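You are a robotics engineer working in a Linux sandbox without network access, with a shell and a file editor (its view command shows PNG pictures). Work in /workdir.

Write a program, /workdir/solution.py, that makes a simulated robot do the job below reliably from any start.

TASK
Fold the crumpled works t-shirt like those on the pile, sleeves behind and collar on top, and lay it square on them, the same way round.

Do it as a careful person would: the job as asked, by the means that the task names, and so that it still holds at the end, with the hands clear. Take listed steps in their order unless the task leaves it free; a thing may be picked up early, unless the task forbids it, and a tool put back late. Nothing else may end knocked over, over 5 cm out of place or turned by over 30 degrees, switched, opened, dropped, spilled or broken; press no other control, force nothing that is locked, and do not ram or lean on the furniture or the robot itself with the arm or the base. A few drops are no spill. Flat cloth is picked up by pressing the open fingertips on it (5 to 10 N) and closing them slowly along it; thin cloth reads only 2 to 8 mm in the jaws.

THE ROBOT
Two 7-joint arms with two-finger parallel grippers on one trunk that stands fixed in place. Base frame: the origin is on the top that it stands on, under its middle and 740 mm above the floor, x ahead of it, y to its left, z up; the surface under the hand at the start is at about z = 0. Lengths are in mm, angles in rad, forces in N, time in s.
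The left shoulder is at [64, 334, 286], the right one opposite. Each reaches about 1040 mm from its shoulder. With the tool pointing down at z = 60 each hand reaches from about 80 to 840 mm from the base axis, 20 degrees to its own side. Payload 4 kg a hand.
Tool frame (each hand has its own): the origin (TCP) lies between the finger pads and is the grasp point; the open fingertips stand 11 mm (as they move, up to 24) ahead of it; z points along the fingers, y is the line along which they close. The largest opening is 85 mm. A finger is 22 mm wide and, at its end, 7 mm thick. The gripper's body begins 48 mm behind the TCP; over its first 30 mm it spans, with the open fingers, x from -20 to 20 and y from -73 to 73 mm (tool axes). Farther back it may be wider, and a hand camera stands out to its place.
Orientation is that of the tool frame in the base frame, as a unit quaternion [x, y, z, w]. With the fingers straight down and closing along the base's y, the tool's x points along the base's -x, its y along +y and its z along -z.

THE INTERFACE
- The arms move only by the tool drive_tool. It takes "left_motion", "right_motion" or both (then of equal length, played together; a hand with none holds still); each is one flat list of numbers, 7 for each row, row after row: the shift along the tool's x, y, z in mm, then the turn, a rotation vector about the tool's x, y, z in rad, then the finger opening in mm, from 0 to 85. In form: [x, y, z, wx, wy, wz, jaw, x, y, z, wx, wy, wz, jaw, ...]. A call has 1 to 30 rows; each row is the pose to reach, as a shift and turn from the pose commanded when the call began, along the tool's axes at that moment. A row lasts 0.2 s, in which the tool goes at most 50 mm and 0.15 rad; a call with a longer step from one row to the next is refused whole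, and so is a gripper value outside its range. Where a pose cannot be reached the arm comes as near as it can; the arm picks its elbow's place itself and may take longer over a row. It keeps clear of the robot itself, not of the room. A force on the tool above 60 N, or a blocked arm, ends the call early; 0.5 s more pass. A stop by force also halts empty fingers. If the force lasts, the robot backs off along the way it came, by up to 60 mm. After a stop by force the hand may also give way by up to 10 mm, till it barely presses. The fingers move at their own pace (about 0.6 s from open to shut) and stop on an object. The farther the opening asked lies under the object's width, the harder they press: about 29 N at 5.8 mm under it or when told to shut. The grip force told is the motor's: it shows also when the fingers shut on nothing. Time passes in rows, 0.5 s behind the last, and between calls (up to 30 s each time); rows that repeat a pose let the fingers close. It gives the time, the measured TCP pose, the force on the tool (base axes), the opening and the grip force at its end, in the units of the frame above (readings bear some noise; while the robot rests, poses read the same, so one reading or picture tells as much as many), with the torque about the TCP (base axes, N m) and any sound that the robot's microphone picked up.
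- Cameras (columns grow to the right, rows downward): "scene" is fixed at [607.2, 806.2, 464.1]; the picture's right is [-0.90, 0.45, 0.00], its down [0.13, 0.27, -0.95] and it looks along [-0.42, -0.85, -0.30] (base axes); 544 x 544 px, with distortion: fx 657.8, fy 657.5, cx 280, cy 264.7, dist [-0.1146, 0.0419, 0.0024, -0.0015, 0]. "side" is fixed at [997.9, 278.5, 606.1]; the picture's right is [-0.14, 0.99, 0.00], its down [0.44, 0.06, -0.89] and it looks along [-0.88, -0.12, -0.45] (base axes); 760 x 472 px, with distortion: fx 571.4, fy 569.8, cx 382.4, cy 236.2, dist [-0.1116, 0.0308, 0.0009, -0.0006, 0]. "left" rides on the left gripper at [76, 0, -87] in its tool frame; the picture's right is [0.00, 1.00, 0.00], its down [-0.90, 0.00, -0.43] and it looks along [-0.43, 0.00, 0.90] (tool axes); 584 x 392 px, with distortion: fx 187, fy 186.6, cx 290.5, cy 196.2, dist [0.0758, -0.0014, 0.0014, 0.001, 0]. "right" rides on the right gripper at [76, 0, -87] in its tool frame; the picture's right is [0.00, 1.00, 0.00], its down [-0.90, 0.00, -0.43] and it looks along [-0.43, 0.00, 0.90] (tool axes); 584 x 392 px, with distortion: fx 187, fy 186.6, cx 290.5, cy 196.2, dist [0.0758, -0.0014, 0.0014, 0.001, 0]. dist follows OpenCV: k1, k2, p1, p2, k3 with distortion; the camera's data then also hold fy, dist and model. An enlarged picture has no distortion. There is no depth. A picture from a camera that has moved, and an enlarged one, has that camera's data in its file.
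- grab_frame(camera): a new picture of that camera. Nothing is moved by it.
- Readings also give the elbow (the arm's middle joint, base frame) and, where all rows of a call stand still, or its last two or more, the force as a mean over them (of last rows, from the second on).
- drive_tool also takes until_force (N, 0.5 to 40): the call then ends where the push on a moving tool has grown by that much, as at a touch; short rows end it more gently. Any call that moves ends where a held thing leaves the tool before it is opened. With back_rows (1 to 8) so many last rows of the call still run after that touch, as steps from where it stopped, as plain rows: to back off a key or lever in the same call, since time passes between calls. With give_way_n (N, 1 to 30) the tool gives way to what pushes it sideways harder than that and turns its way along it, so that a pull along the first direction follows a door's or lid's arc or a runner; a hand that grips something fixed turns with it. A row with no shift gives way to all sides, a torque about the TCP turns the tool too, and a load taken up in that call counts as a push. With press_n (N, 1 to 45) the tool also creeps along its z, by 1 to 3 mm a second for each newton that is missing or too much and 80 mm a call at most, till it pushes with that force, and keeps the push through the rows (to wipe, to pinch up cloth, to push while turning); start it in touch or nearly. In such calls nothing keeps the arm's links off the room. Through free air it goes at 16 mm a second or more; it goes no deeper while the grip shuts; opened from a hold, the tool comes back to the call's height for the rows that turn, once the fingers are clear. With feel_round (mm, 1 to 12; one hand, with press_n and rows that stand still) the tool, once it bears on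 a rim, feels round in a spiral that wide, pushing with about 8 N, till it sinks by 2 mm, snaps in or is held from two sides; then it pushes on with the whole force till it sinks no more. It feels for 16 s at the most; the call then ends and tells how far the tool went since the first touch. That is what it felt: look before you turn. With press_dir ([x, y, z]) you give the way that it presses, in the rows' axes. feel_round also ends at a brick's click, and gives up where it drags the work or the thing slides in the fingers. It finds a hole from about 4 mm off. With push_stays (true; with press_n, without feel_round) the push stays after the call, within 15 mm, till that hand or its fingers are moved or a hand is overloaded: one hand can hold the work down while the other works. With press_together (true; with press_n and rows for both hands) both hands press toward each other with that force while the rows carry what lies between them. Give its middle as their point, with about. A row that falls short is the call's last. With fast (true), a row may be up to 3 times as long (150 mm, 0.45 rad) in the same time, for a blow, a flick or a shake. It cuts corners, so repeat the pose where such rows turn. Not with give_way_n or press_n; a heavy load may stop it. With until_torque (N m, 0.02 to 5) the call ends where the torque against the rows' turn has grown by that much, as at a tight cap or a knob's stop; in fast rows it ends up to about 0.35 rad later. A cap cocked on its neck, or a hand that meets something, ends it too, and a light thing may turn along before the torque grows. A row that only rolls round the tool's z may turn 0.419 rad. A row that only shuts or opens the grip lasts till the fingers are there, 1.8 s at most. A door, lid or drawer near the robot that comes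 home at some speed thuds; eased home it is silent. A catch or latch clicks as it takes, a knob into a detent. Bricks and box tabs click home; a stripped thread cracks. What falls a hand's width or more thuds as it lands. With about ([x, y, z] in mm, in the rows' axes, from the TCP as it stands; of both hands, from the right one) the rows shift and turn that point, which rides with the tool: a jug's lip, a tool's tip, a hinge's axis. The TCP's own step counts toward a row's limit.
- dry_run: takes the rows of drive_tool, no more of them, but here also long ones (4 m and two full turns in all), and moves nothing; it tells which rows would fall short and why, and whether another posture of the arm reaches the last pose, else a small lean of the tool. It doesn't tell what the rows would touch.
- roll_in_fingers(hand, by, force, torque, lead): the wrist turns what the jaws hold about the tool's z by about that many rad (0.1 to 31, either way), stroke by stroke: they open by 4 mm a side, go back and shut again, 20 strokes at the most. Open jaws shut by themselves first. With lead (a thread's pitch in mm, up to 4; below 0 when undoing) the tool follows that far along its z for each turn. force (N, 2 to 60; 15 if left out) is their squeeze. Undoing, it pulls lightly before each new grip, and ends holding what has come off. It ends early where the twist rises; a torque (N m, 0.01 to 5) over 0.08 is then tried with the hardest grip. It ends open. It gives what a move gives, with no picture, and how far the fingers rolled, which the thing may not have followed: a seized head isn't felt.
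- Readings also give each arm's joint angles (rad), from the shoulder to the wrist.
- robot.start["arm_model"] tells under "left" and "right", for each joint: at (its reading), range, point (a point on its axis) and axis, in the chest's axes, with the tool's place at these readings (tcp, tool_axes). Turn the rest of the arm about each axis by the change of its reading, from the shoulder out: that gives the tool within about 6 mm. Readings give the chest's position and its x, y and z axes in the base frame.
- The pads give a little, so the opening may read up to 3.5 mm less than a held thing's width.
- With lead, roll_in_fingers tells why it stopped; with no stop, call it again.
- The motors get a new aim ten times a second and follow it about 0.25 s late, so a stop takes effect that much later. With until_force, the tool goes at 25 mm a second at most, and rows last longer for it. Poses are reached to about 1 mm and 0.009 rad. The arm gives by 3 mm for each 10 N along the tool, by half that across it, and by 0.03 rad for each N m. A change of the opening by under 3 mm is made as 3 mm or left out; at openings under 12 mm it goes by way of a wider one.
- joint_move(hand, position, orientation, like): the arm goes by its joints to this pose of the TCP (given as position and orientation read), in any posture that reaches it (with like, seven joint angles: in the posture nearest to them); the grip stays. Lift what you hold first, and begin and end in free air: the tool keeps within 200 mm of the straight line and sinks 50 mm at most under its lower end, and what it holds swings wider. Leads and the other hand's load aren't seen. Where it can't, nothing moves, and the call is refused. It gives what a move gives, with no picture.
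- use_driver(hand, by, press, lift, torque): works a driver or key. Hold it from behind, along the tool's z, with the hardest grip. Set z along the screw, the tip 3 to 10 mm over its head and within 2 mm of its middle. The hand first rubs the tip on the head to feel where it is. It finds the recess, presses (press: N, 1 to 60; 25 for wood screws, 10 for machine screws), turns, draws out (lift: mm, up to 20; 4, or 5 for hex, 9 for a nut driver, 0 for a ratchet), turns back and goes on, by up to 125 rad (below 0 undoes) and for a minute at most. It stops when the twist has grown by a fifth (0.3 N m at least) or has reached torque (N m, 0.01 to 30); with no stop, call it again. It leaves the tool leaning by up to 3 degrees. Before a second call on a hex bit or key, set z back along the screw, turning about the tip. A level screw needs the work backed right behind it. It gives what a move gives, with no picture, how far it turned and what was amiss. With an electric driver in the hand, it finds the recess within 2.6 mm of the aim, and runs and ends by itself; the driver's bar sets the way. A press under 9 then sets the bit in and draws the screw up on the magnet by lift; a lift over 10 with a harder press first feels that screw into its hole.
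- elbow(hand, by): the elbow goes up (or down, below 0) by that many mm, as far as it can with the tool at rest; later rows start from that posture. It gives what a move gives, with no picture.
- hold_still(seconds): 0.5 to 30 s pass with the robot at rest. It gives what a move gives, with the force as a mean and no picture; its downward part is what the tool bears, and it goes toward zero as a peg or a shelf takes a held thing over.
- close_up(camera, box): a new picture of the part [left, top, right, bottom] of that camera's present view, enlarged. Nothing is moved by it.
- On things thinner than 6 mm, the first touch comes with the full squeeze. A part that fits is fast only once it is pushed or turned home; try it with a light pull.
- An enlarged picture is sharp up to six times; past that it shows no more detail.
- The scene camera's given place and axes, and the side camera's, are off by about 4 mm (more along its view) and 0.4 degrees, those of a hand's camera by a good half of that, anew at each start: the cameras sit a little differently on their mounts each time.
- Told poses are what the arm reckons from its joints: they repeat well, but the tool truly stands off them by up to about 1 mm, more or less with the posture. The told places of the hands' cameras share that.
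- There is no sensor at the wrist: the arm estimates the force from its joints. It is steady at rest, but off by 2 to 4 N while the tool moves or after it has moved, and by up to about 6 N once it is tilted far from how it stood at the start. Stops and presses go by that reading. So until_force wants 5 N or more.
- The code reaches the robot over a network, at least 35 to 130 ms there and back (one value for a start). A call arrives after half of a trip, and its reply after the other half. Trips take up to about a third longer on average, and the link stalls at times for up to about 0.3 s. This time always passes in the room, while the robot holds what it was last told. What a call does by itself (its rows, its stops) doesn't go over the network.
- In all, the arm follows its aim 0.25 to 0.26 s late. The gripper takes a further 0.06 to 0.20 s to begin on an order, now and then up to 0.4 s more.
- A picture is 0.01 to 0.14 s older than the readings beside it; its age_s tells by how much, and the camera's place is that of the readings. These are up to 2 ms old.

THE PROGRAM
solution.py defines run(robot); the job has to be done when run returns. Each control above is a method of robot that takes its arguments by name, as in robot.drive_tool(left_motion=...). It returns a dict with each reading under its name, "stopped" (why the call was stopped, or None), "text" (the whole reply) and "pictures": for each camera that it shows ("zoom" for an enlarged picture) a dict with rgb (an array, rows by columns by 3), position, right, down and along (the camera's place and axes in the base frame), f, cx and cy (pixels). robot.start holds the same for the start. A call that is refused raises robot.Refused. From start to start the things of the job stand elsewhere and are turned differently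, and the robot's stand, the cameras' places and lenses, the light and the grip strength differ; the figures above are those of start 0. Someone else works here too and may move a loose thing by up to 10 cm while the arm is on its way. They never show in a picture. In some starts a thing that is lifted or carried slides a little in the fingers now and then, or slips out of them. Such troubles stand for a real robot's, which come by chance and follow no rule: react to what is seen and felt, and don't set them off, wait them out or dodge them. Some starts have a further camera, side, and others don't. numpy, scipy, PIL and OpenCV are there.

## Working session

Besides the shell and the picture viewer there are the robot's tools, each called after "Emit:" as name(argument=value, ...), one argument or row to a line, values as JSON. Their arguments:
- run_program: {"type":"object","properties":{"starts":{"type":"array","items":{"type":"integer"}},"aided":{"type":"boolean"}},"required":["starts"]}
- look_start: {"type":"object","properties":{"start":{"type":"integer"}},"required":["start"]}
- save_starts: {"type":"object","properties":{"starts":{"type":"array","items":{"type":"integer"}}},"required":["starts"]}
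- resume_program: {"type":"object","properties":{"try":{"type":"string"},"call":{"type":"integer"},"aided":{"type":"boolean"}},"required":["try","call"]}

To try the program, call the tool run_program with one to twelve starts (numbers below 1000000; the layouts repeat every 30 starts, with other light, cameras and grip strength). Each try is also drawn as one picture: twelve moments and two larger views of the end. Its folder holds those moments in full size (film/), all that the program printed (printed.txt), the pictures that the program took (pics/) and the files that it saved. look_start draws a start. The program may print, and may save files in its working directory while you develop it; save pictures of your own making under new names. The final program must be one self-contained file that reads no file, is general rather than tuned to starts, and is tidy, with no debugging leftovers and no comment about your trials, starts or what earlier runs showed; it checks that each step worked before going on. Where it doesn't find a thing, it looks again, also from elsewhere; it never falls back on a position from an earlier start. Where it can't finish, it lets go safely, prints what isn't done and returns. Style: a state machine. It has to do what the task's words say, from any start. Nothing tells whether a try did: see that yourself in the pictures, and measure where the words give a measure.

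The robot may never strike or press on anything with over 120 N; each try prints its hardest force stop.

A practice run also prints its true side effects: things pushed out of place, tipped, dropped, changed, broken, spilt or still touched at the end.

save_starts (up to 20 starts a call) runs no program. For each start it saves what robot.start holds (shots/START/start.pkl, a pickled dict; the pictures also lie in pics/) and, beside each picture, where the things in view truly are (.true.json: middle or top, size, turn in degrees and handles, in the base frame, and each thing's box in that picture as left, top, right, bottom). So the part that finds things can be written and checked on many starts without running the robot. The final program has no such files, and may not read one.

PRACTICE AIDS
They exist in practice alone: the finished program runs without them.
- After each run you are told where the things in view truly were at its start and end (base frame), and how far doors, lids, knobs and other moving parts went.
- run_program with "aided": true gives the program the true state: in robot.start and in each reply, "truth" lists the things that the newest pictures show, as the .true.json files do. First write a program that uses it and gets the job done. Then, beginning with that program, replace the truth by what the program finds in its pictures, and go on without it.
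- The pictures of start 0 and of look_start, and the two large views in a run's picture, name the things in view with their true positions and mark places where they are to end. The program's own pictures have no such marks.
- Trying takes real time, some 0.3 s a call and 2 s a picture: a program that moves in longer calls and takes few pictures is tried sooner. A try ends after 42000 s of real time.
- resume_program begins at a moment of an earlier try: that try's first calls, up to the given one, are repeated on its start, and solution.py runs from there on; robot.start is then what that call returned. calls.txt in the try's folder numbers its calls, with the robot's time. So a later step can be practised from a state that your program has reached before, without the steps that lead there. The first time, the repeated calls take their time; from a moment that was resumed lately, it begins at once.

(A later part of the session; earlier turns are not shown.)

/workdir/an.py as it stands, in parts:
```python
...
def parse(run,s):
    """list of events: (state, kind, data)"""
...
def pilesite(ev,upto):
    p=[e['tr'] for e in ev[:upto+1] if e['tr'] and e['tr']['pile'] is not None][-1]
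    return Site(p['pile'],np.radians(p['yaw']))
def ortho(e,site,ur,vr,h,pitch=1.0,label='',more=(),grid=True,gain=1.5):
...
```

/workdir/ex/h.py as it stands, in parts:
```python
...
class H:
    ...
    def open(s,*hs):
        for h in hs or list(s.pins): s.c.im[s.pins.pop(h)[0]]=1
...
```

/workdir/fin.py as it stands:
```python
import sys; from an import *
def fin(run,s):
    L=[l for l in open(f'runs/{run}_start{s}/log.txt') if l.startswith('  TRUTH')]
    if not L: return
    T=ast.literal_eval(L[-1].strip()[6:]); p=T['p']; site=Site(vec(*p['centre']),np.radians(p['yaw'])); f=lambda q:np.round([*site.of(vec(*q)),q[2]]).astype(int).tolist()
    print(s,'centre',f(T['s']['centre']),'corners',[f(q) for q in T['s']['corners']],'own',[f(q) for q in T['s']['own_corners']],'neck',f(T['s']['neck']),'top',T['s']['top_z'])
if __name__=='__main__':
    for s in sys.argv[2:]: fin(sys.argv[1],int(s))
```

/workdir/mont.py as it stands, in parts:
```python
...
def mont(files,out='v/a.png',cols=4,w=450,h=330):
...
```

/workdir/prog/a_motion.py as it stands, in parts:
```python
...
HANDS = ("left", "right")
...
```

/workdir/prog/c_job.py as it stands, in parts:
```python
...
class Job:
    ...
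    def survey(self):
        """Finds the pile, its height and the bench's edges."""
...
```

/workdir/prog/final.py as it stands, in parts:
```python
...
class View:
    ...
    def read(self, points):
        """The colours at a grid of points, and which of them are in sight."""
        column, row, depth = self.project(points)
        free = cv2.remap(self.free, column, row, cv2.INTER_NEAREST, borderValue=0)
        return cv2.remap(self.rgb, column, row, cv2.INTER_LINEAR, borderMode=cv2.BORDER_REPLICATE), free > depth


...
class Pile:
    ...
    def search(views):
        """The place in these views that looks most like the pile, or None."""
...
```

Emit:
run_program(
  starts=[30,31,32,33,34,37,38,39,41,42,53,56],
  aided=true,
)

```text
start 30: the program ran to its end; ended at 231 s after 116 calls; force stops 0; side effects: none; picture: runs/013_start30/film.png
truly, at the start (base frame, mm): works t-shirt middle [305.0, 158.0, 45.0], its own corners (two of the hem, then the upper outer ends) [[293.0, 157.0, 55.0], [337.0, 78.0, 2.0], [296.0, 133.0, 1.0], [427.0, 190.0, 1.0]], the middle of its top edge [343.0, 163.0, 4.0], 13% lying open; folded works t-shirt middle [600.0, 426.0, 29.0], turned 46.0 degrees; folded works t-shirt middle [592.0, 444.0, 9.0], turned 44.0 degrees
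truly, at the end (base frame, mm): works t-shirt middle [625.0, 399.0, 51.0], its own corners (two of the hem, then the upper outer ends) [[502.0, 478.0, 40.0], [554.0, 516.0, 41.0], [589.0, 385.0, 40.0], [615.0, 486.0, 49.0]], the middle of its top edge [505.0, 530.0, 41.0], 27% lying open; folded works t-shirt middle [612.0, 425.0, 29.0], turned 46.0 degrees; folded works t-shirt middle [595.0, 433.0, 9.0], turned 46.0 degrees

start 31: the program ran to its end; ended at 233 s after 114 calls; force stops 0; side effects: none; picture: runs/013_start31/film.png
truly, at the start (base frame, mm): works t-shirt middle [355.0, 189.0, 45.0], its own corners (two of the hem, then the upper outer ends) [[344.0, 194.0, 55.0], [337.0, 104.0, 2.0], [334.0, 172.0, 1.0], [474.0, 147.0, 1.0]], the middle of its top edge [390.0, 171.0, 4.0], 13% lying open; folded works t-shirt middle [671.0, 497.0, 29.0], turned 46.0 degrees; folded works t-shirt middle [663.0, 514.0, 9.0], turned 44.0 degrees
truly, at the end (base frame, mm): works t-shirt middle [710.0, 486.0, 52.0], its own corners (two of the hem, then the upper outer ends) [[564.0, 515.0, 53.0], [634.0, 558.0, 41.0], [644.0, 481.0, 40.0], [698.0, 568.0, 51.0]], the middle of its top edge [561.0, 592.0, 41.0], 28% lying open; folded works t-shirt middle [684.0, 501.0, 29.0], turned 49.0 degrees; folded works t-shirt middle [665.0, 502.0, 9.0], turned 48.0 degrees

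start 32: the program ran to its end; ended at 209 s after 106 calls; force stops 0; side effects: none; picture: runs/013_start32/film.png
truly, at the start (base frame, mm): works t-shirt middle [253.0, 107.0, 45.0], its own corners (two of the hem, then the upper outer ends) [[241.0, 108.0, 55.0], [271.0, 22.0, 2.0], [240.0, 84.0, 1.0], [379.0, 118.0, 1.0]], the middle of its top edge [292.0, 105.0, 4.0], 13% lying open; folded works t-shirt middle [565.0, 391.0, 29.0], turned 46.0 degrees; folded works t-shirt middle [557.0, 408.0, 9.0], turned 44.0 degrees
truly, at the end (base frame, mm): works t-shirt middle [579.0, 367.0, 52.0], its own corners (two of the hem, then the upper outer ends) [[438.0, 424.0, 41.0], [490.0, 424.0, 40.0], [514.0, 348.0, 40.0], [584.0, 450.0, 49.0]], the middle of its top edge [442.0, 493.0, 41.0], 27% lying open; folded works t-shirt middle [565.0, 391.0, 29.0], turned 46.0 degrees

start 33: the program ran to its end; ended at 219 s after 109 calls; force stops 0; side effects: none; picture: runs/013_start33/film.png
truly, at the start (base frame, mm): works t-shirt middle [314.0, 144.0, 45.0], its own corners (two of the hem, then the upper outer ends) [[304.0, 150.0, 55.0], [290.0, 60.0, 2.0], [291.0, 129.0, 1.0], [430.0, 94.0, 1.0]], the middle of its top edge [347.0, 124.0, 4.0], 13% lying open; folded works t-shirt middle [600.0, 426.0, 29.0], turned 46.0 degrees; folded works t-shirt middle [592.0, 444.0, 9.0], turned 44.0 degrees
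truly, at the end (base frame, mm): works t-shirt middle [609.0, 414.0, 54.0], its own corners (two of the hem, then the upper outer ends) [[541.0, 436.0, 60.0], [562.0, 509.0, 50.0], [549.0, 393.0, 40.0], [578.0, 502.0, 61.0]], the middle of its top edge [473.0, 558.0, 43.0], 28% lying open; folded works t-shirt middle [607.0, 430.0, 29.0], turned 47.0 degrees; folded works t-shirt middle [594.0, 438.0, 9.0], turned 46.0 degrees

start 34: the program ran to its end; ended at 224 s after 117 calls; force stops 0; side effects: none; picture: runs/013_start34/film.png
truly, at the start (base frame, mm): works t-shirt middle [431.0, 180.0, 45.0], its own corners (two of the hem, then the upper outer ends) [[419.0, 183.0, 55.0], [428.0, 93.0, 1.0], [413.0, 160.0, 1.0], [555.0, 161.0, 1.0]], the middle of its top edge [468.0, 169.0, 4.0], 13% lying open; folded works t-shirt middle [671.0, 497.0, 29.0], turned 46.0 degrees; folded works t-shirt middle [663.0, 514.0, 9.0], turned 44.0 degrees
truly, at the end (base frame, mm): works t-shirt middle [705.0, 475.0, 52.0], its own corners (two of the hem, then the upper outer ends) [[576.0, 483.0, 45.0], [633.0, 509.0, 45.0], [625.0, 477.0, 40.0], [693.0, 562.0, 53.0]], the middle of its top edge [585.0, 595.0, 41.0], 28% lying open; folded works t-shirt middle [680.0, 503.0, 29.0], turned 49.0 degrees; folded works t-shirt middle [659.0, 502.0, 9.0], turned 48.0 degrees

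start 37: the program ran to its end; ended at 236 s after 120 calls; force stops 0; side effects: none; picture: runs/013_start37/film.png
truly, at the start (base frame, mm): works t-shirt middle [191.0, 38.0, 45.0], its own corners (two of the hem, then the upper outer ends) [[180.0, 42.0, 55.0], [185.0, -48.0, 1.0], [172.0, 19.0, 1.0], [315.0, 14.0, 1.0]], the middle of its top edge [228.0, 26.0, 4.0], 13% lying open; folded works t-shirt middle [530.0, 356.0, 29.0], turned 46.0 degrees; folded works t-shirt middle [522.0, 373.0, 9.0], turned 44.0 degrees
truly, at the end (base frame, mm): works t-shirt middle [550.0, 327.0, 53.0], its own corners (two of the hem, then the upper outer ends) [[402.0, 401.0, 43.0], [448.0, 397.0, 41.0], [497.0, 326.0, 40.0], [542.0, 383.0, 49.0]], the middle of its top edge [420.0, 442.0, 42.0], 26% lying open; folded works t-shirt middle [530.0, 356.0, 29.0], turned 46.0 degrees

start 38: the program ran to its end; ended at 187 s after 96 calls; force stops 0; side effects: none; picture: runs/013_start38/film.png
truly, at the start (base frame, mm): works t-shirt middle [197.0, 36.0, 45.0], its own corners (two of the hem, then the upper outer ends) [[187.0, 43.0, 55.0], [170.0, -46.0, 2.0], [174.0, 22.0, 1.0], [311.0, -17.0, 1.0]], the middle of its top edge [230.0, 16.0, 4.0], 13% lying open; folded works t-shirt middle [530.0, 356.0, 29.0], turned 46.0 degrees; folded works t-shirt middle [522.0, 373.0, 9.0], turned 44.0 degrees
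truly, at the end (base frame, mm): works t-shirt middle [542.0, 327.0, 52.0], its own corners (two of the hem, then the upper outer ends) [[448.0, 411.0, 41.0], [455.0, 461.0, 41.0], [516.0, 306.0, 40.0], [505.0, 406.0, 52.0]], the middle of its top edge [440.0, 470.0, 45.0], 27% lying open; folded works t-shirt middle [529.0, 355.0, 29.0], turned 46.0 degrees

start 39: the program ran to its end; ended at 199 s after 99 calls; force stops 0; side effects: none; picture: runs/013_start39/film.png
truly, at the start (base frame, mm): works t-shirt middle [193.0, -37.0, 45.0], its own corners (two of the hem, then the upper outer ends) [[183.0, -31.0, 55.0], [164.0, -119.0, 1.0], [170.0, -51.0, 1.0], [306.0, -94.0, 1.0]], the middle of its top edge [225.0, -59.0, 4.0], 13% lying open; folded works t-shirt middle [565.0, 320.0, 29.0], turned 46.0 degrees; folded works t-shirt middle [557.0, 337.0, 9.0], turned 44.0 degrees
truly, at the end (base frame, mm): works t-shirt middle [597.0, 288.0, 55.0], its own corners (two of the hem, then the upper outer ends) [[536.0, 361.0, 61.0], [530.0, 371.0, 41.0], [558.0, 257.0, 40.0], [554.0, 382.0, 49.0]], the middle of its top edge [484.0, 404.0, 41.0], 27% lying open; folded works t-shirt middle [565.0, 320.0, 29.0], turned 46.0 degrees

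start 41: the program ran to its end; ended at 195 s after 97 calls; force stops 0; side effects: none; picture: runs/013_start41/film.png
truly, at the start (base frame, mm): works t-shirt middle [194.0, 76.0, 45.0], its own corners (two of the hem, then the upper outer ends) [[183.0, 80.0, 55.0], [184.0, -10.0, 1.0], [174.0, 58.0, 1.0], [317.0, 46.0, 1.0]], the middle of its top edge [230.0, 62.0, 4.0], 13% lying open; folded works t-shirt middle [530.0, 356.0, 29.0], turned 46.0 degrees; folded works t-shirt middle [522.0, 373.0, 9.0], turned 44.0 degrees
truly, at the end (base frame, mm): works t-shirt middle [548.0, 334.0, 52.0], its own corners (two of the hem, then the upper outer ends) [[440.0, 411.0, 41.0], [470.0, 459.0, 41.0], [508.0, 315.0, 40.0], [525.0, 420.0, 48.0]], the middle of its top edge [427.0, 460.0, 41.0], 27% lying open; folded works t-shirt middle [530.0, 356.0, 29.0], turned 46.0 degrees

start 42: the program ran to its end; ended at 210 s after 112 calls; force stops 0; side effects: none; picture: runs/013_start42/film.png
truly, at the start (base frame, mm): works t-shirt middle [180.0, 16.0, 45.0], its own corners (two of the hem, then the upper outer ends) [[168.0, 17.0, 55.0], [198.0, -69.0, 1.0], [167.0, -8.0, 1.0], [306.0, 27.0, 1.0]], the middle of its top edge [219.0, 14.0, 4.0], 13% lying open; folded works t-shirt middle [530.0, 356.0, 29.0], turned 46.0 degrees; folded works t-shirt middle [522.0, 373.0, 9.0], turned 44.0 degrees
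truly, at the end (base frame, mm): works t-shirt middle [552.0, 333.0, 53.0], its own corners (two of the hem, then the upper outer ends) [[423.0, 420.0, 44.0], [466.0, 465.0, 41.0], [524.0, 282.0, 40.0], [528.0, 427.0, 50.0]], the middle of its top edge [440.0, 460.0, 46.0], 26% lying open; folded works t-shirt middle [530.0, 355.0, 29.0], turned 46.0 degrees

start 53: the program ran to its end; ended at 197 s after 110 calls; force stops 0; side effects: none; picture: runs/013_start53/film.png
truly, at the start (base frame, mm): works t-shirt middle [207.0, -58.0, 45.0], its own corners (two of the hem, then the upper outer ends) [[196.0, -55.0, 55.0], [209.0, -144.0, 2.0], [190.0, -78.0, 1.0], [333.0, -70.0, 1.0]], the middle of its top edge [245.0, -66.0, 4.0], 13% lying open; folded works t-shirt middle [459.0, 285.0, 29.0], turned 46.0 degrees; folded works t-shirt middle [451.0, 302.0, 9.0], turned 44.0 degrees
truly, at the end (base frame, mm): works t-shirt middle [268.0, 127.0, 54.0], its own corners (two of the hem, then the upper outer ends) [[323.0, 22.0, 2.0], [260.0, 212.0, 1.0], [303.0, 168.0, 8.0], [286.0, 90.0, 106.0]], the middle of its top edge [261.0, 61.0, 41.0], 10% lying open; folded works t-shirt middle [460.0, 282.0, 29.0], turned 47.0 degrees; folded works t-shirt middle [450.0, 299.0, 9.0], turned 45.0 degrees

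start 56: the program ran to its end; ended at 264 s after 145 calls; force stops 0; side effects: wear pile was pushed out of place; picture: runs/013_start56/film.png
truly, at the start (base frame, mm): works t-shirt middle [197.0, -35.0, 45.0], its own corners (two of the hem, then the upper outer ends) [[186.0, -38.0, 55.0], [237.0, -112.0, 1.0], [191.0, -61.0, 1.0], [316.0, 8.0, 1.0]], the middle of its top edge [235.0, -27.0, 4.0], 13% lying open
truly, at the end (base frame, mm): works t-shirt middle [551.0, 342.0, 53.0], its own corners (two of the hem, then the upper outer ends) [[473.0, 406.0, 50.0], [500.0, 472.0, 43.0], [497.0, 323.0, 40.0], [520.0, 398.0, 51.0]], the middle of its top edge [445.0, 480.0, 41.0], 28% lying open; folded works t-shirt middle [538.0, 371.0, 29.0], turned 46.0 degrees
```

```bash
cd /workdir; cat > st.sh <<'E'
#!/bin/bash
for d in runs/$1_start*; do echo -n "${d##*start}: $(grep -o 'VARIANT.*' $d/log.txt | tr -d ' ' | cut -c8-) "; grep '^== ' $d/log.txt | awk '{printf "%s@%d ", $2, substr($3,3)}' | sed 's/survey@0 //; s/take_//g; s/fold_//g'; grep -o 'real=[0-9]*' $d/log.txt | tail -1; grep -h "Set back\|Not done\|leant\|REFUSED\|CAPPED\|Traceback" $d/log.txt | cut -c1-150 | sed 's/^ */     /'; done
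E
chmod +x st.sh; ./st.sh 013; python3 fin.py 013 30 31 32 33 34 37 38 39 41 42 56
```

```text
30: [22.248.] pick_up@45 lowest@63 examine@99 sleeve@110 examine@129 spread@138 across@149 sides@174 inspect@202 return_pile@207 finish@227 real=8563
     Set back: the hands did not get there (None)
31: [22.225.] pick_up@46 lowest@62 examine@107 sleeve@116 examine@136 spread@147 across@158 sides@179 inspect@209 return_pile@213 finish@230 real=8639
     Set back: the hands did not get there (None)
32: [22.225.] pick_up@46 lowest@61 recover@71 lowest@74 examine@98 sleeve@107 examine@124 spread@132 across@142 sides@170 inspect@201 return_pile@207 finish@207 real=8544
     Set back: no shirt hangs from the hands
33: [22.248.] pick_up@46 lowest@60 examine@98 sleeve@107 examine@128 spread@137 across@149 sides@170 inspect@201 return_pile@205 finish@216 real=8567
34: [22.225.] pick_up@42 lowest@57 examine@92 sleeve@101 examine@121 spread@130 across@142 sides@163 inspect@191 return_pile@198 finish@220 real=8295
     Set back: the hands did not get there (None)
37: [22.225.] pick_up@46 lowest@60 examine@85 drop_one_hold@92 lowest@96 examine@127 sleeve@134 examine@151 spread@161 across@170 sides@196 inspect@230 return_pile@235 finish@235 real=8919
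38: [22.225.] pick_up@43 lowest@58 examine@82 sleeve@90 examine@107 spread@116 across@127 sides@147 inspect@180 return_pile@185 finish@185 real=8457
39: [22.225.] pick_up@46 lowest@60 examine@86 sleeve@96 examine@114 spread@124 across@135 sides@158 inspect@191 return_pile@197 finish@197 real=8094
41: [22.225.] pick_up@45 lowest@61 examine@90 sleeve@99 examine@117 spread@127 across@139 sides@159 inspect@188 return_pile@193 finish@193 real=7876
42: [22.225.] pick_up@44 lowest@58 recover@67 lowest@70 recover@78 lowest@80 examine@105 sleeve@113 examine@132 spread@141 across@154 sides@173 inspect@202 return_pile@208 finish@208 real=8178
     Set back: no shirt hangs from the hands
     Set back: no shirt hangs from the hands
53: [22.248.] pick_up@46 lowest@61 recover@82 lowest@85 recover@93 lowest@96 recover@104 lowest@107 recover@116 lowest@119 recover@128 lowest@131 recover@140 lowest@142 recover@151 lowest@154 recover@164 lowest@166 give_up@175 return_pile@183 finish@194 real=8609
     Set back: the pile does not show where it was
     text: the left forearm leant on something, up to 4 N
     Set back: no shirt hangs from the hands
     Set back: no shirt hangs from the hands
     Set back: no shirt hangs from the hands
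     Set back: no shirt hangs from the hands
     Set back: no shirt hangs from the hands
     Set back: no shirt hangs from the hands
     Set back: no shirt hangs from the hands
     Set back: no shirt hangs from the hands
     Not done: the shirt is not folded and on the pile
56: [22.225.] pick_up@44 lowest@59 recover@78 lowest@80 recover@88 lowest@90 recover@99 lowest@101 recover@110 lowest@112 recover@121 lowest@124 recover@132 lowest@134 examine@160 sleeve@171 examine@190 spread@199 across@211 sides@230 inspect@259 return_pile@264 real=10212
     Set back: the pile does not show where it was
     Set back: no shirt hangs from the hands
     Set back: no shirt hangs from the hands
     Set back: no shirt hangs from the hands
     Set back: no shirt hangs from the hands
     Set back: no shirt hangs from the hands
     CAPPED
30 centre [-10, -27, 51] corners [[-145, 143, 48], [-152, -176, 60], [110, -188, 68], [128, 130, 41]] own [[-37, 116, 40], [26, 105, 41], [-45, -12, 40], [46, 40, 49]] neck [2, 150, 41] top 94.0
31 centre [6, -29, 52] corners [[-145, 133, 48], [-123, -180, 65], [133, -190, 67], [139, 133, 55]] own [[-69, 99, 53], [10, 75, 41], [-41, 17, 40], [60, 33, 51]] neck [-12, 151, 41] top 95.0
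32 centre [-8, -27, 52] corners [[-155, 132, 40], [-136, -177, 48], [132, -176, 67], [119, 137, 50]] own [[-64, 114, 41], [-28, 77, 40], [-66, 7, 40], [56, 27, 49]] neck [-12, 159, 41] top 89.0
33 centre [-11, -13, 54] corners [[-123, 171, 42], [-138, -178, 59], [117, -160, 77], [112, 169, 55]] own [[-40, 52, 60], [27, 86, 49], [-66, 18, 40], [33, 70, 61]] neck [3, 185, 43] top 110.0
34 centre [-5, -37, 52] corners [[-130, 143, 40], [-137, -188, 59], [114, -211, 59], [122, 151, 61]] own [[-83, 66, 45], [-26, 40, 45], [-56, 24, 40], [53, 29, 53]] neck [7, 132, 41] top 97.0
37 centre [-7, -35, 53] corners [[-146, 121, 48], [-145, -176, 56], [99, -200, 84], [123, 122, 47]] own [[-57, 123, 43], [-27, 87, 41], [-45, 3, 40], [28, 10, 49]] neck [-15, 139, 42] top 91.0
38 centre [-11, -29, 52] corners [[-149, 122, 42], [-140, -175, 58], [120, -187, 71], [115, 142, 49]] own [[-16, 97, 41], [25, 127, 41], [-44, -25, 40], [20, 53, 52]] neck [21, 144, 45] top 89.0
39 centre [-1, -45, 55] corners [[-129, 139, 44], [-128, -187, 56], [130, -196, 66], [123, 126, 54]] own [[9, 49, 61], [12, 61, 41], [-50, -39, 40], [37, 51, 49]] neck [4, 117, 41] top 95.0
41 centre [-3, -28, 52] corners [[-153, 119, 36], [-125, -183, 54], [116, -184, 75], [135, 124, 53]] own [[-23, 103, 41], [32, 115, 41], [-45, -13, 40], [43, 48, 48]] neck [3, 146, 41] top 94.0
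42 centre [-1, -31, 53] corners [[-146, 127, 51], [-130, -177, 64], [125, -190, 63], [116, 137, 54]] own [[-28, 122, 44], [35, 122, 41], [-57, -46, 40], [50, 51, 50]] neck [13, 138, 46] top 93.0
56 centre [-12, -29, 53] corners [[-145, 139, 39], [-135, -191, 65], [109, -184, 92], [114, 151, 51]] own [[-20, 71, 50], [46, 97, 43], [-63, -4, 40], [7, 32, 51]] neck [14, 143, 41] top 102.0
```

```bash
cd /workdir; cat > pks.py <<'E'
import sys; from an import *
run=sys.argv[1]; ims=[]
for d in sorted(glob.glob(f'runs/{run}_start*'),key=lambda d:int(d.split('start')[1])):
    s=int(d.split('start')[1]); ev=parse(run,s); i=[k for k,e in enumerate(ev) if e['state']=='inspect' and e['cam'] in HANDS]
    if not i: continue
    v=re.search(r'VARIANT(.*)',open(d+'/log.txt').read())
    ims.append(ortho(ev[i[-1]],pilesite(ev,i[-1]),(-200,200),(-235,235),55.,1.0,f"{s} {v.group(1) if v else ''}"))
mont(ims,cols=4 if len(ims)<9 else 6,w=400 if len(ims)<9 else 320,h=470 if len(ims)<9 else 376)
E
python3 pks.py 013
```

```text
(no output)
```

View /workdir/v/a.png

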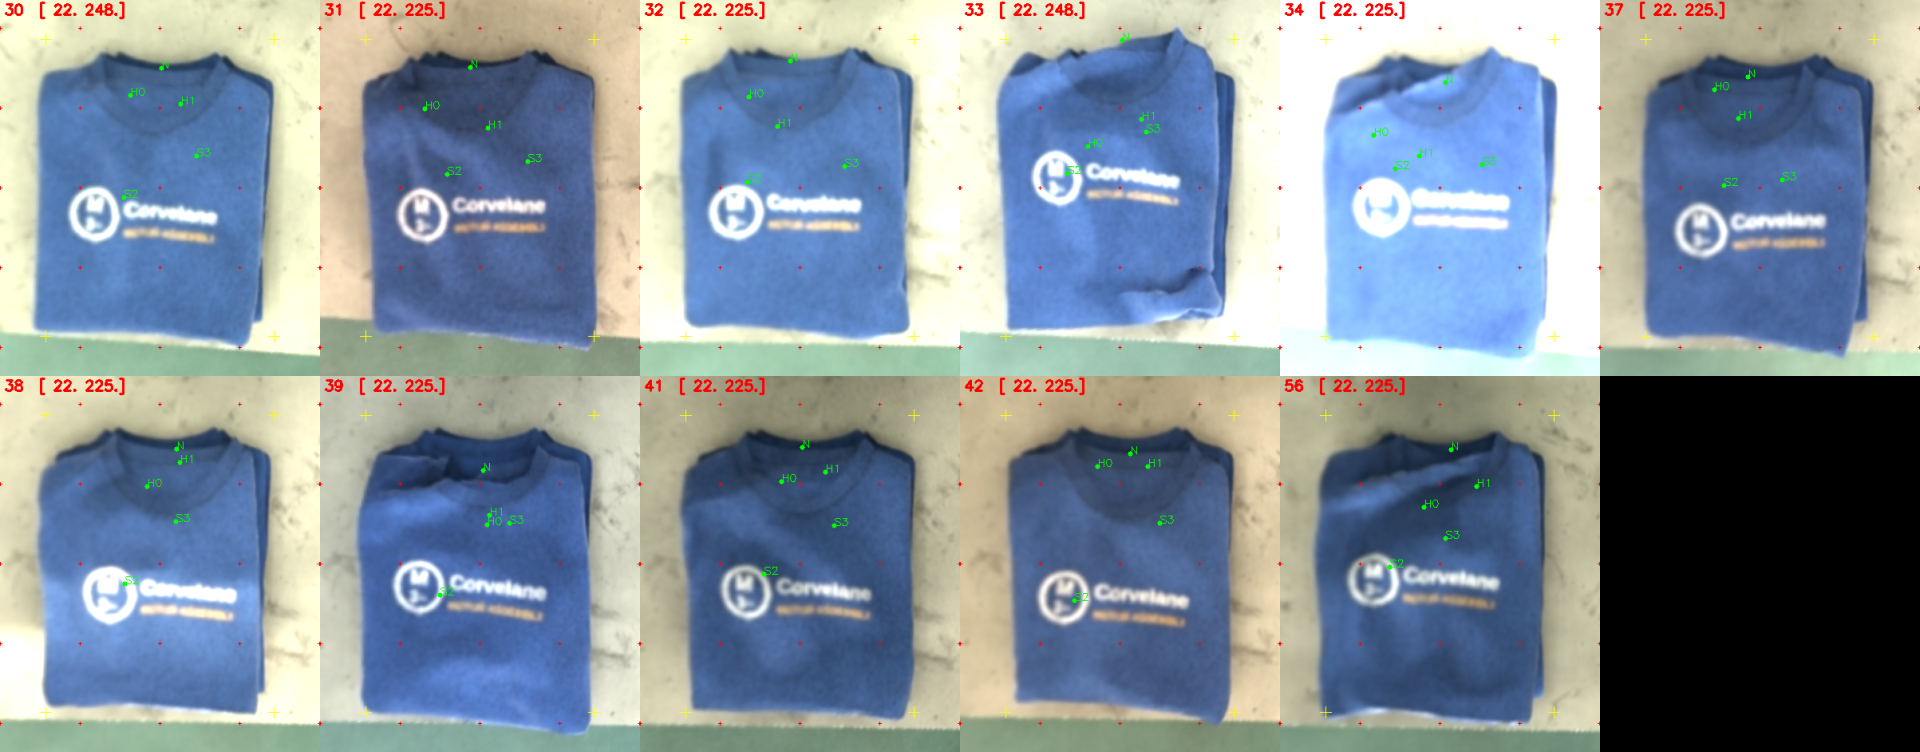

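```bash
cd /workdir; wc -l prog/*.py
```

```text
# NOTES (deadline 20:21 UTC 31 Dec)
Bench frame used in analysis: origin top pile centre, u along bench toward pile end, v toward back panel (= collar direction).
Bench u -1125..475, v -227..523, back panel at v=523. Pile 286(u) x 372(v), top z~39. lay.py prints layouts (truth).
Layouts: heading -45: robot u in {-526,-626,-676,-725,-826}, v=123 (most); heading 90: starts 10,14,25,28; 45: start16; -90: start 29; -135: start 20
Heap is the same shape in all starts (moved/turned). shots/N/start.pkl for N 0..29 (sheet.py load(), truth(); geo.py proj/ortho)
Sim is VERY slow: ~40-80 s real per sim s while cloth moves (2 s per sim s when it sleeps). run_program blocks. grab_frame reply has no readings.
drive_tool keeps posture (elbow may drift to the mast and rows fall short) -> use joint_move(like=) for posture.
Fold idea: get shoulders -> drape in half (face up, lower half under) -> pinch both ends of side fold line x=143 -> lift -> drape on pile (far flap under).
   300 prog/a_motion.py
   181 prog/b_vision.py
   535 prog/c_job.py
    92 prog/d_debug.py
  1108 prog/dev.py
  1016 prog/final.py
  3232 total
```

```bash
cd /workdir; cat prog/a_motion.py
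```

```text
"""Folds the crumpled t-shirt and lays it on the pile of folded ones.

The shirt is hung from its lowest tip, hand after hand, until the hands have its diagonal; the tip that
then hangs lowest is the other sleeve. Held by both sleeves it is laid out. Lifting it by a fold line and
laying it down again tucks the rest behind: first the lower half, then, on the pile, both sides.
"""
from contextlib import suppress

import cv2
import numpy as np
from scipy import ndimage
from scipy.spatial.transform import Rotation

PI = np.pi
UP = np.array([0.0, 0.0, 1.0])
LEVEL = np.zeros(3)
HANDS = ("left", "right")
SIDE = {"left": 1, "right": -1}


class Mishap(Exception):
    """A step did not give what it should."""


def vec(*values):
    return np.array(values, float)


def length(v):
    return np.linalg.norm(v, axis=-1)


def unit(v):
    return v / (length(v)[..., None] + 1e-9)


def heading(angle):
    return vec(np.cos(angle), np.sin(angle), 0.0)


def bearing(v):
    return float(np.arctan2(v[1], v[0]))


def wrap(angle):
    return (angle + PI) % (2 * PI) - PI


def at_height(p, z):
    return vec(p[0], p[1], z)


def turn(rotation_vector):
    return Rotation.from_rotvec(rotation_vector).as_matrix()


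def turn_between(first, second):
    return Rotation.from_matrix(first.T @ second).as_rotvec()


def other(hand):
    return HANDS[hand == "left"]


def pose(tip, yaw, tilt=LEVEL):
    """A hand's pose: its shut fingertips, the way its camera stands out, and the way its fingers tilt."""
    return np.r_[tip, yaw, tilt]


def gap(a, b, c, d):
    """Distances between the line pieces a-b and c-d."""
    e, f, g = b - a, d - c, a - c
    ee, ef, ff, eg, fg = ((p * q).sum(-1) for p, q in ((e, e), (e, f), (f, f), (e, g), (f, g)))
    s = np.clip((ef * fg - ff * eg) / (ee * ff - ef * ef + 1e-3), 0, 1)
    t = np.clip((ef * s + fg) / (ff + 1e-6), 0, 1)
    s = np.clip((ef * t - eg) / (ee + 1e-6), 0, 1)
    return length(g + s[..., None] * e - t[..., None] * f)


class Site:
    """Level axes on the bench: u to the right of a shirt as one looks at it, v toward its collar."""

    def __init__(self, origin, angle):
        self.origin, self.angle = at_height(origin, 0), angle
        self.u, self.v = heading(angle), heading(angle + PI / 2)

    def at(self, u, v, z=0.0):
        return self.origin + np.multiply.outer(u, self.u) + np.multiply.outer(v, self.v) + np.multiply.outer(z, UP)

    def of(self, p):
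        return (p - self.origin) @ self.u, (p - self.origin) @ self.v

    def shifted(self, u, v, angle=0.0):
        return Site(self.at(u, v), self.angle + angle)


class Arm:
    """The geometry of one arm with its elbow up."""

    UPPER, FORE, HAND, FINGER = 421.0, 314.0, 334.0, 24.0
    LEANS = np.arange(-0.9, 2.2, 0.01)
    RADII = vec(48, 48, 44, 44, 26, 24, 16)

    def __init__(self, model, chest):
        points = np.array(model["point"]) + chest
        self.shoulder = at_height(points[0], points[1][2])

    def outward(self, p):
        return bearing(p[:3] - self.shoulder)

    def easier_yaw(self, p, yaw):
        """Of the two yaws that give the same closing line, the one that turns the wrist less."""
        return yaw if abs(wrap(yaw - self.outward(p))) < PI / 2 else yaw + PI

    def stance(self, wish):
        """Tilts the hand as little more as the arm needs. Gives the tool's axes, elbow, wrist and strain."""
        tip, yaw = wish[:3], wish[3]
        tilts = wish[4:] + np.outer(self.LEANS, heading(self.outward(tip)))
        angle = length(tilts)[:, None]
        fingers = unit(tilts) * np.sin(angle) - UP * np.cos(angle)
        wrist = tip - self.HAND * fingers
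        reach = wrist - self.shoulder
        span, out = length(reach), reach * (1, 1, 0)
        bend = np.arccos(np.clip((span ** 2 - self.UPPER ** 2 - self.FORE ** 2) / (2 * self.UPPER * self.FORE), -1, 1))
        rise = np.arctan2(length(out), reach[:, 2]) - np.arctan2(self.FORE * np.sin(bend), self.UPPER + self.FORE * np.cos(bend))
        elbow = self.shoulder + self.UPPER * (unit(out) * np.sin(rise)[:, None] + np.outer(np.cos(rise), UP))
        flex = np.arccos(np.clip((unit(wrist - elbow) * fingers).sum(1), -1, 1))
        strain = np.maximum.reduce([(span - np.interp(tip[2], [60, 280], [724, 705])) / 300, bend - 2.42, flex - 1.85,
                                    (130 - out @ heading(self.outward(tip))) / 300, 0 * span])
        i = np.argmin(100 * strain + np.abs(self.LEANS))
        axes = turn(np.cross(tilts[i], UP)) @ np.column_stack([heading(yaw), heading(yaw - PI / 2), -UP])
        return axes, elbow[i], wrist[i], strain[i]

    def links(self, tip, axes, elbow):
        """The ends of the rods, RADII thick, that enclose the arm."""
        x, y, z = axes.T
        wrist, palm = tip - self.HAND * z, tip - 85 * z
        ends = [(at_height(self.shoulder, 0), self.shoulder), (self.shoulder, elbow), (elbow, wrist), (wrist, palm - 45 * z),
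                (palm - 45 * y, palm + 45 * y), (palm - 40 * z, palm + 76 * x - 35 * z), (palm, tip - 12 * z)]
        return np.array(ends).transpose(1, 0, 2)

    def joints(self, wish):
        """Rough joint angles for a pose."""
        axes, elbow, wrist, _ = self.stance(wish)
        out = self.outward(wrist)
        upper, fore, hand = (np.arctan2(d @ heading(out), d[2]) % (2 * PI) for d in (elbow - self.shoulder, wrist - elbow, axes[:, 2]))
        return [float(wrap(q)) for q in (-out, upper, 0, fore - upper, 0, hand - fore, out - wish[3])]


class Body:
    """The robot's moves in the base frame."""

    MAST = np.array([[[0, 0, 0], [-90, 0, 105], [-10, 0, 110]], [[0, 0, 60], [75, 0, 105], [-185, 0, 740]]], float)
    MAST_RADII = vec(48, 26, 20)

    def __init__(self, robot):
        self.robot, self.reading = robot, robot.start
        chest = vec(*robot.start["chest position"])
        self.arms = {hand: Arm(robot.start["arm_model"][hand], chest) for hand in HANDS}
        self.jaw = {hand: 85.0 for hand in HANDS}
        self.holding = []

    def tool(self, hand):
        return vec(*self.reading[hand + "_position"]), Rotation.from_quat(self.reading[hand + "_orientation"]).as_matrix()

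    def tip(self, hand):
        point, axes = self.tool(hand)
        return point + Arm.FINGER * axes[:, 2]

    def pose(self, hand):
        tip, axes = self.tip(hand), self.tool(hand)[1]
        tilt = unit(at_height(axes[:, 2], 0)) * np.arccos(np.clip(-axes[2, 2], -1, 1))
        return pose(tip, bearing(turn(np.cross(UP, tilt)) @ axes[:, 0]), tilt)

    def offset(self, hand, shift):
        return self.pose(hand) + pose(shift, 0)

    def has_cloth(self, hand):
        return self.jaw[hand] == 0 and self.reading[hand + "_width"] > 1.0

    def rods(self):
        """Starts, ends and radii of the rods that enclose the robot as it stands."""
        links = [self.arms[h].links(self.tip(h), self.tool(h)[1], vec(*self.reading[h + "_elbow"])) for h in HANDS]
        return (*np.concatenate([*links, self.MAST], axis=1), np.r_[Arm.RADII, Arm.RADII, self.MAST_RADII])

    def drive(self, rows, **options):
        """Plays rows of (fingertip, axes, opening) for each hand, from where the hands stand."""
        motions = {}
        for hand, path in rows.items():
            origin, start = self.tool(hand)
            motions[hand + "_motion"] = [float(x) for tip, axes, jaw in path for x in (
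                *(start.T @ (tip - Arm.FINGER * axes[:, 2] - origin)), *turn_between(start, axes), jaw)]
            self.jaw[hand] = path[-1][2]
        self.reading = self.robot.drive_tool(**motions, **options)

    def rows(self, ways, step):
        """Cuts the hands' ways into rows. Gives them with the number of the leg that each belongs to."""
        def unwound(hand, wish):
            out = self.arms[hand].outward(wish)
            return pose(at_height(wish, max(wish[2], 0)), out + wrap(wish[3] - out), wish[4:])

        stops = {hand: [unwound(hand, wish) for wish in (self.pose(hand), *way)] for hand, way in ways.items()}
        last = {hand: (self.tip(hand), self.tool(hand)[1]) for hand in ways}
        rows, legs = {hand: [] for hand in ways}, []
        for leg in range(max(map(len, ways.values()))):
            fine, cost = {}, np.full(16, 1e-4)
            for hand, way in ways.items():
                wishes = np.linspace(stops[hand][min(leg, len(way))], stops[hand][min(leg + 1, len(way))], 17)[1:]
                fine[hand] = [last[hand]] + [(wish[:3], self.arms[hand].stance(wish)[0]) for wish in wishes]
                last[hand] = fine[hand][-1]
                tips, axes = map(np.array, zip(*fine[hand]))
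                turns = Rotation.from_matrix(axes[:-1].transpose(0, 2, 1) @ axes[1:]).magnitude()
                shifts = length(np.diff(tips - Arm.FINGER * axes[:, :, 2], axis=0))
                cost = np.maximum.reduce([cost, shifts / step, turns / 0.14])
            total = np.r_[0, np.cumsum(cost)]
            for k in np.interp(np.linspace(0, total[-1], int(np.ceil(total[-1])) + 1)[1:], total, np.arange(17)):
                i = min(int(k), 15)
                legs.append(leg)
                for hand, path in fine.items():
                    (tip, axes), (next_tip, next_axes) = path[i:i + 2]
                    rows[hand].append((tip + (next_tip - tip) * (k - i), axes @ turn(turn_between(axes, next_axes) * (k - i)), self.jaw[hand]))
        return rows, legs

    def move(self, ways, step=47.0, jaw=None, rest=0):
        """Takes the hands together through their lists of poses, and checks that what they hold comes along."""
        self.jaw.update({hand: float(jaw) for hand in ways if jaw is not None and hand not in self.holding})
        setbacks = 0
        while True:
            rows, legs = self.rows(ways, step)
            self.drive({hand: (path + path[-1:] * rest)[:30] for hand, path in rows.items()})
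            self.check_holds()
            misses = np.max([[length(tip - self.tip(hand)) for tip, _, _ in path[:30]] for hand, path in rows.items()], axis=0)
            stuck = self.reading["stopped"] or misses[-1] > 14
            if not stuck and len(legs) <= 30:
                return
            setbacks += bool(stuck)
            if setbacks > 2:
                raise Mishap(f"the hands did not get there ({self.reading['stopped']})")
            if stuck:
                self.raise_elbows(ways)
            leg = legs[min(np.argmin(misses) + 1, len(legs) - 1)] if stuck else legs[30]
            ways = {hand: way[min(leg, len(way) - 1):] for hand, way in ways.items()}

    def feel(self, ways, force):
        """Moves slowly until something resists; tells whether anything did."""
        self.drive({hand: path[:30] for hand, path in self.rows(ways, 20.0)[0].items()}, until_force=force)
        self.check_holds()
        return bool(self.reading["stopped"])

    def swing(self, hand, wish):
        """Goes by the joints, which leaves the elbow up."""
        arm = self.arms[hand]
        axes = arm.stance(wish)[0]
        try:
            self.reading = self.robot.joint_move(
                hand=hand, position=(wish[:3] - Arm.FINGER * axes[:, 2]).tolist(), like=arm.joints(wish),
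                orientation=Rotation.from_matrix(axes).as_quat().tolist())
        except self.robot.Refused:
            self.move({hand: [wish]})

    def raise_elbows(self, hands=HANDS):
        """Mends the posture of arms that have drifted away from elbow up."""
        for hand in hands:
            astray = self.arms[hand].stance(self.pose(hand))[1] - self.reading[hand + "_elbow"]
            twist = abs(self.reading[hand + "_joint angles"][2])
            if twist > 1.6 and hand not in self.holding and self.tip(hand)[2] > 240:
                self.swing(hand, self.pose(hand))
            elif length(astray) > (30 if 0.5 < twist < 1.6 else 80):
                with suppress(self.robot.Refused):
                    self.reading = self.robot.elbow(hand=hand, by=float(max(astray[2], 0) + 15))

    def set_jaws(self, hands, openings, **options):
        self.drive({hand: [(self.tip(hand), self.tool(hand)[1], float(jaw)) for jaw in openings] for hand in hands}, **options)

    def pinch(self, spots, jaw):
        """Comes down on lying cloth, presses and shuts. If a hand gets none, all of these let go again."""
        self.move({hand: [spot + pose(110 * UP, 0), spot + pose(10 * UP, 0)] for hand, spot in spots.items()}, jaw=jaw)
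        self.set_jaws(spots, [jaw] * 6, press_n=7)
        self.set_jaws(spots, [0.7 * jaw, 0.4 * jaw, 0], press_n=7)
        if self.reading["stopped"]:
            self.set_jaws(spots, [0, 0], press_n=7)
        if all(map(self.has_cloth, spots)):
            self.holding += spots
            return True
        self.set_jaws(spots, [jaw])
        self.move({hand: [self.offset(hand, 120 * UP)] for hand in spots})
        return False

    def let_go(self, hands, jaw=50):
        self.holding = [hand for hand in self.holding if hand not in hands]
        self.set_jaws(hands, [jaw])

    def check_holds(self):
        kept = [hand for hand in self.holding if self.has_cloth(hand)]
        if kept != self.holding:
            self.holding = kept
            raise Mishap("the cloth slipped out of the fingers")

    def view(self, camera):
        return View(self.robot.grab_frame(camera=camera)["pictures"][camera], self, camera)
```

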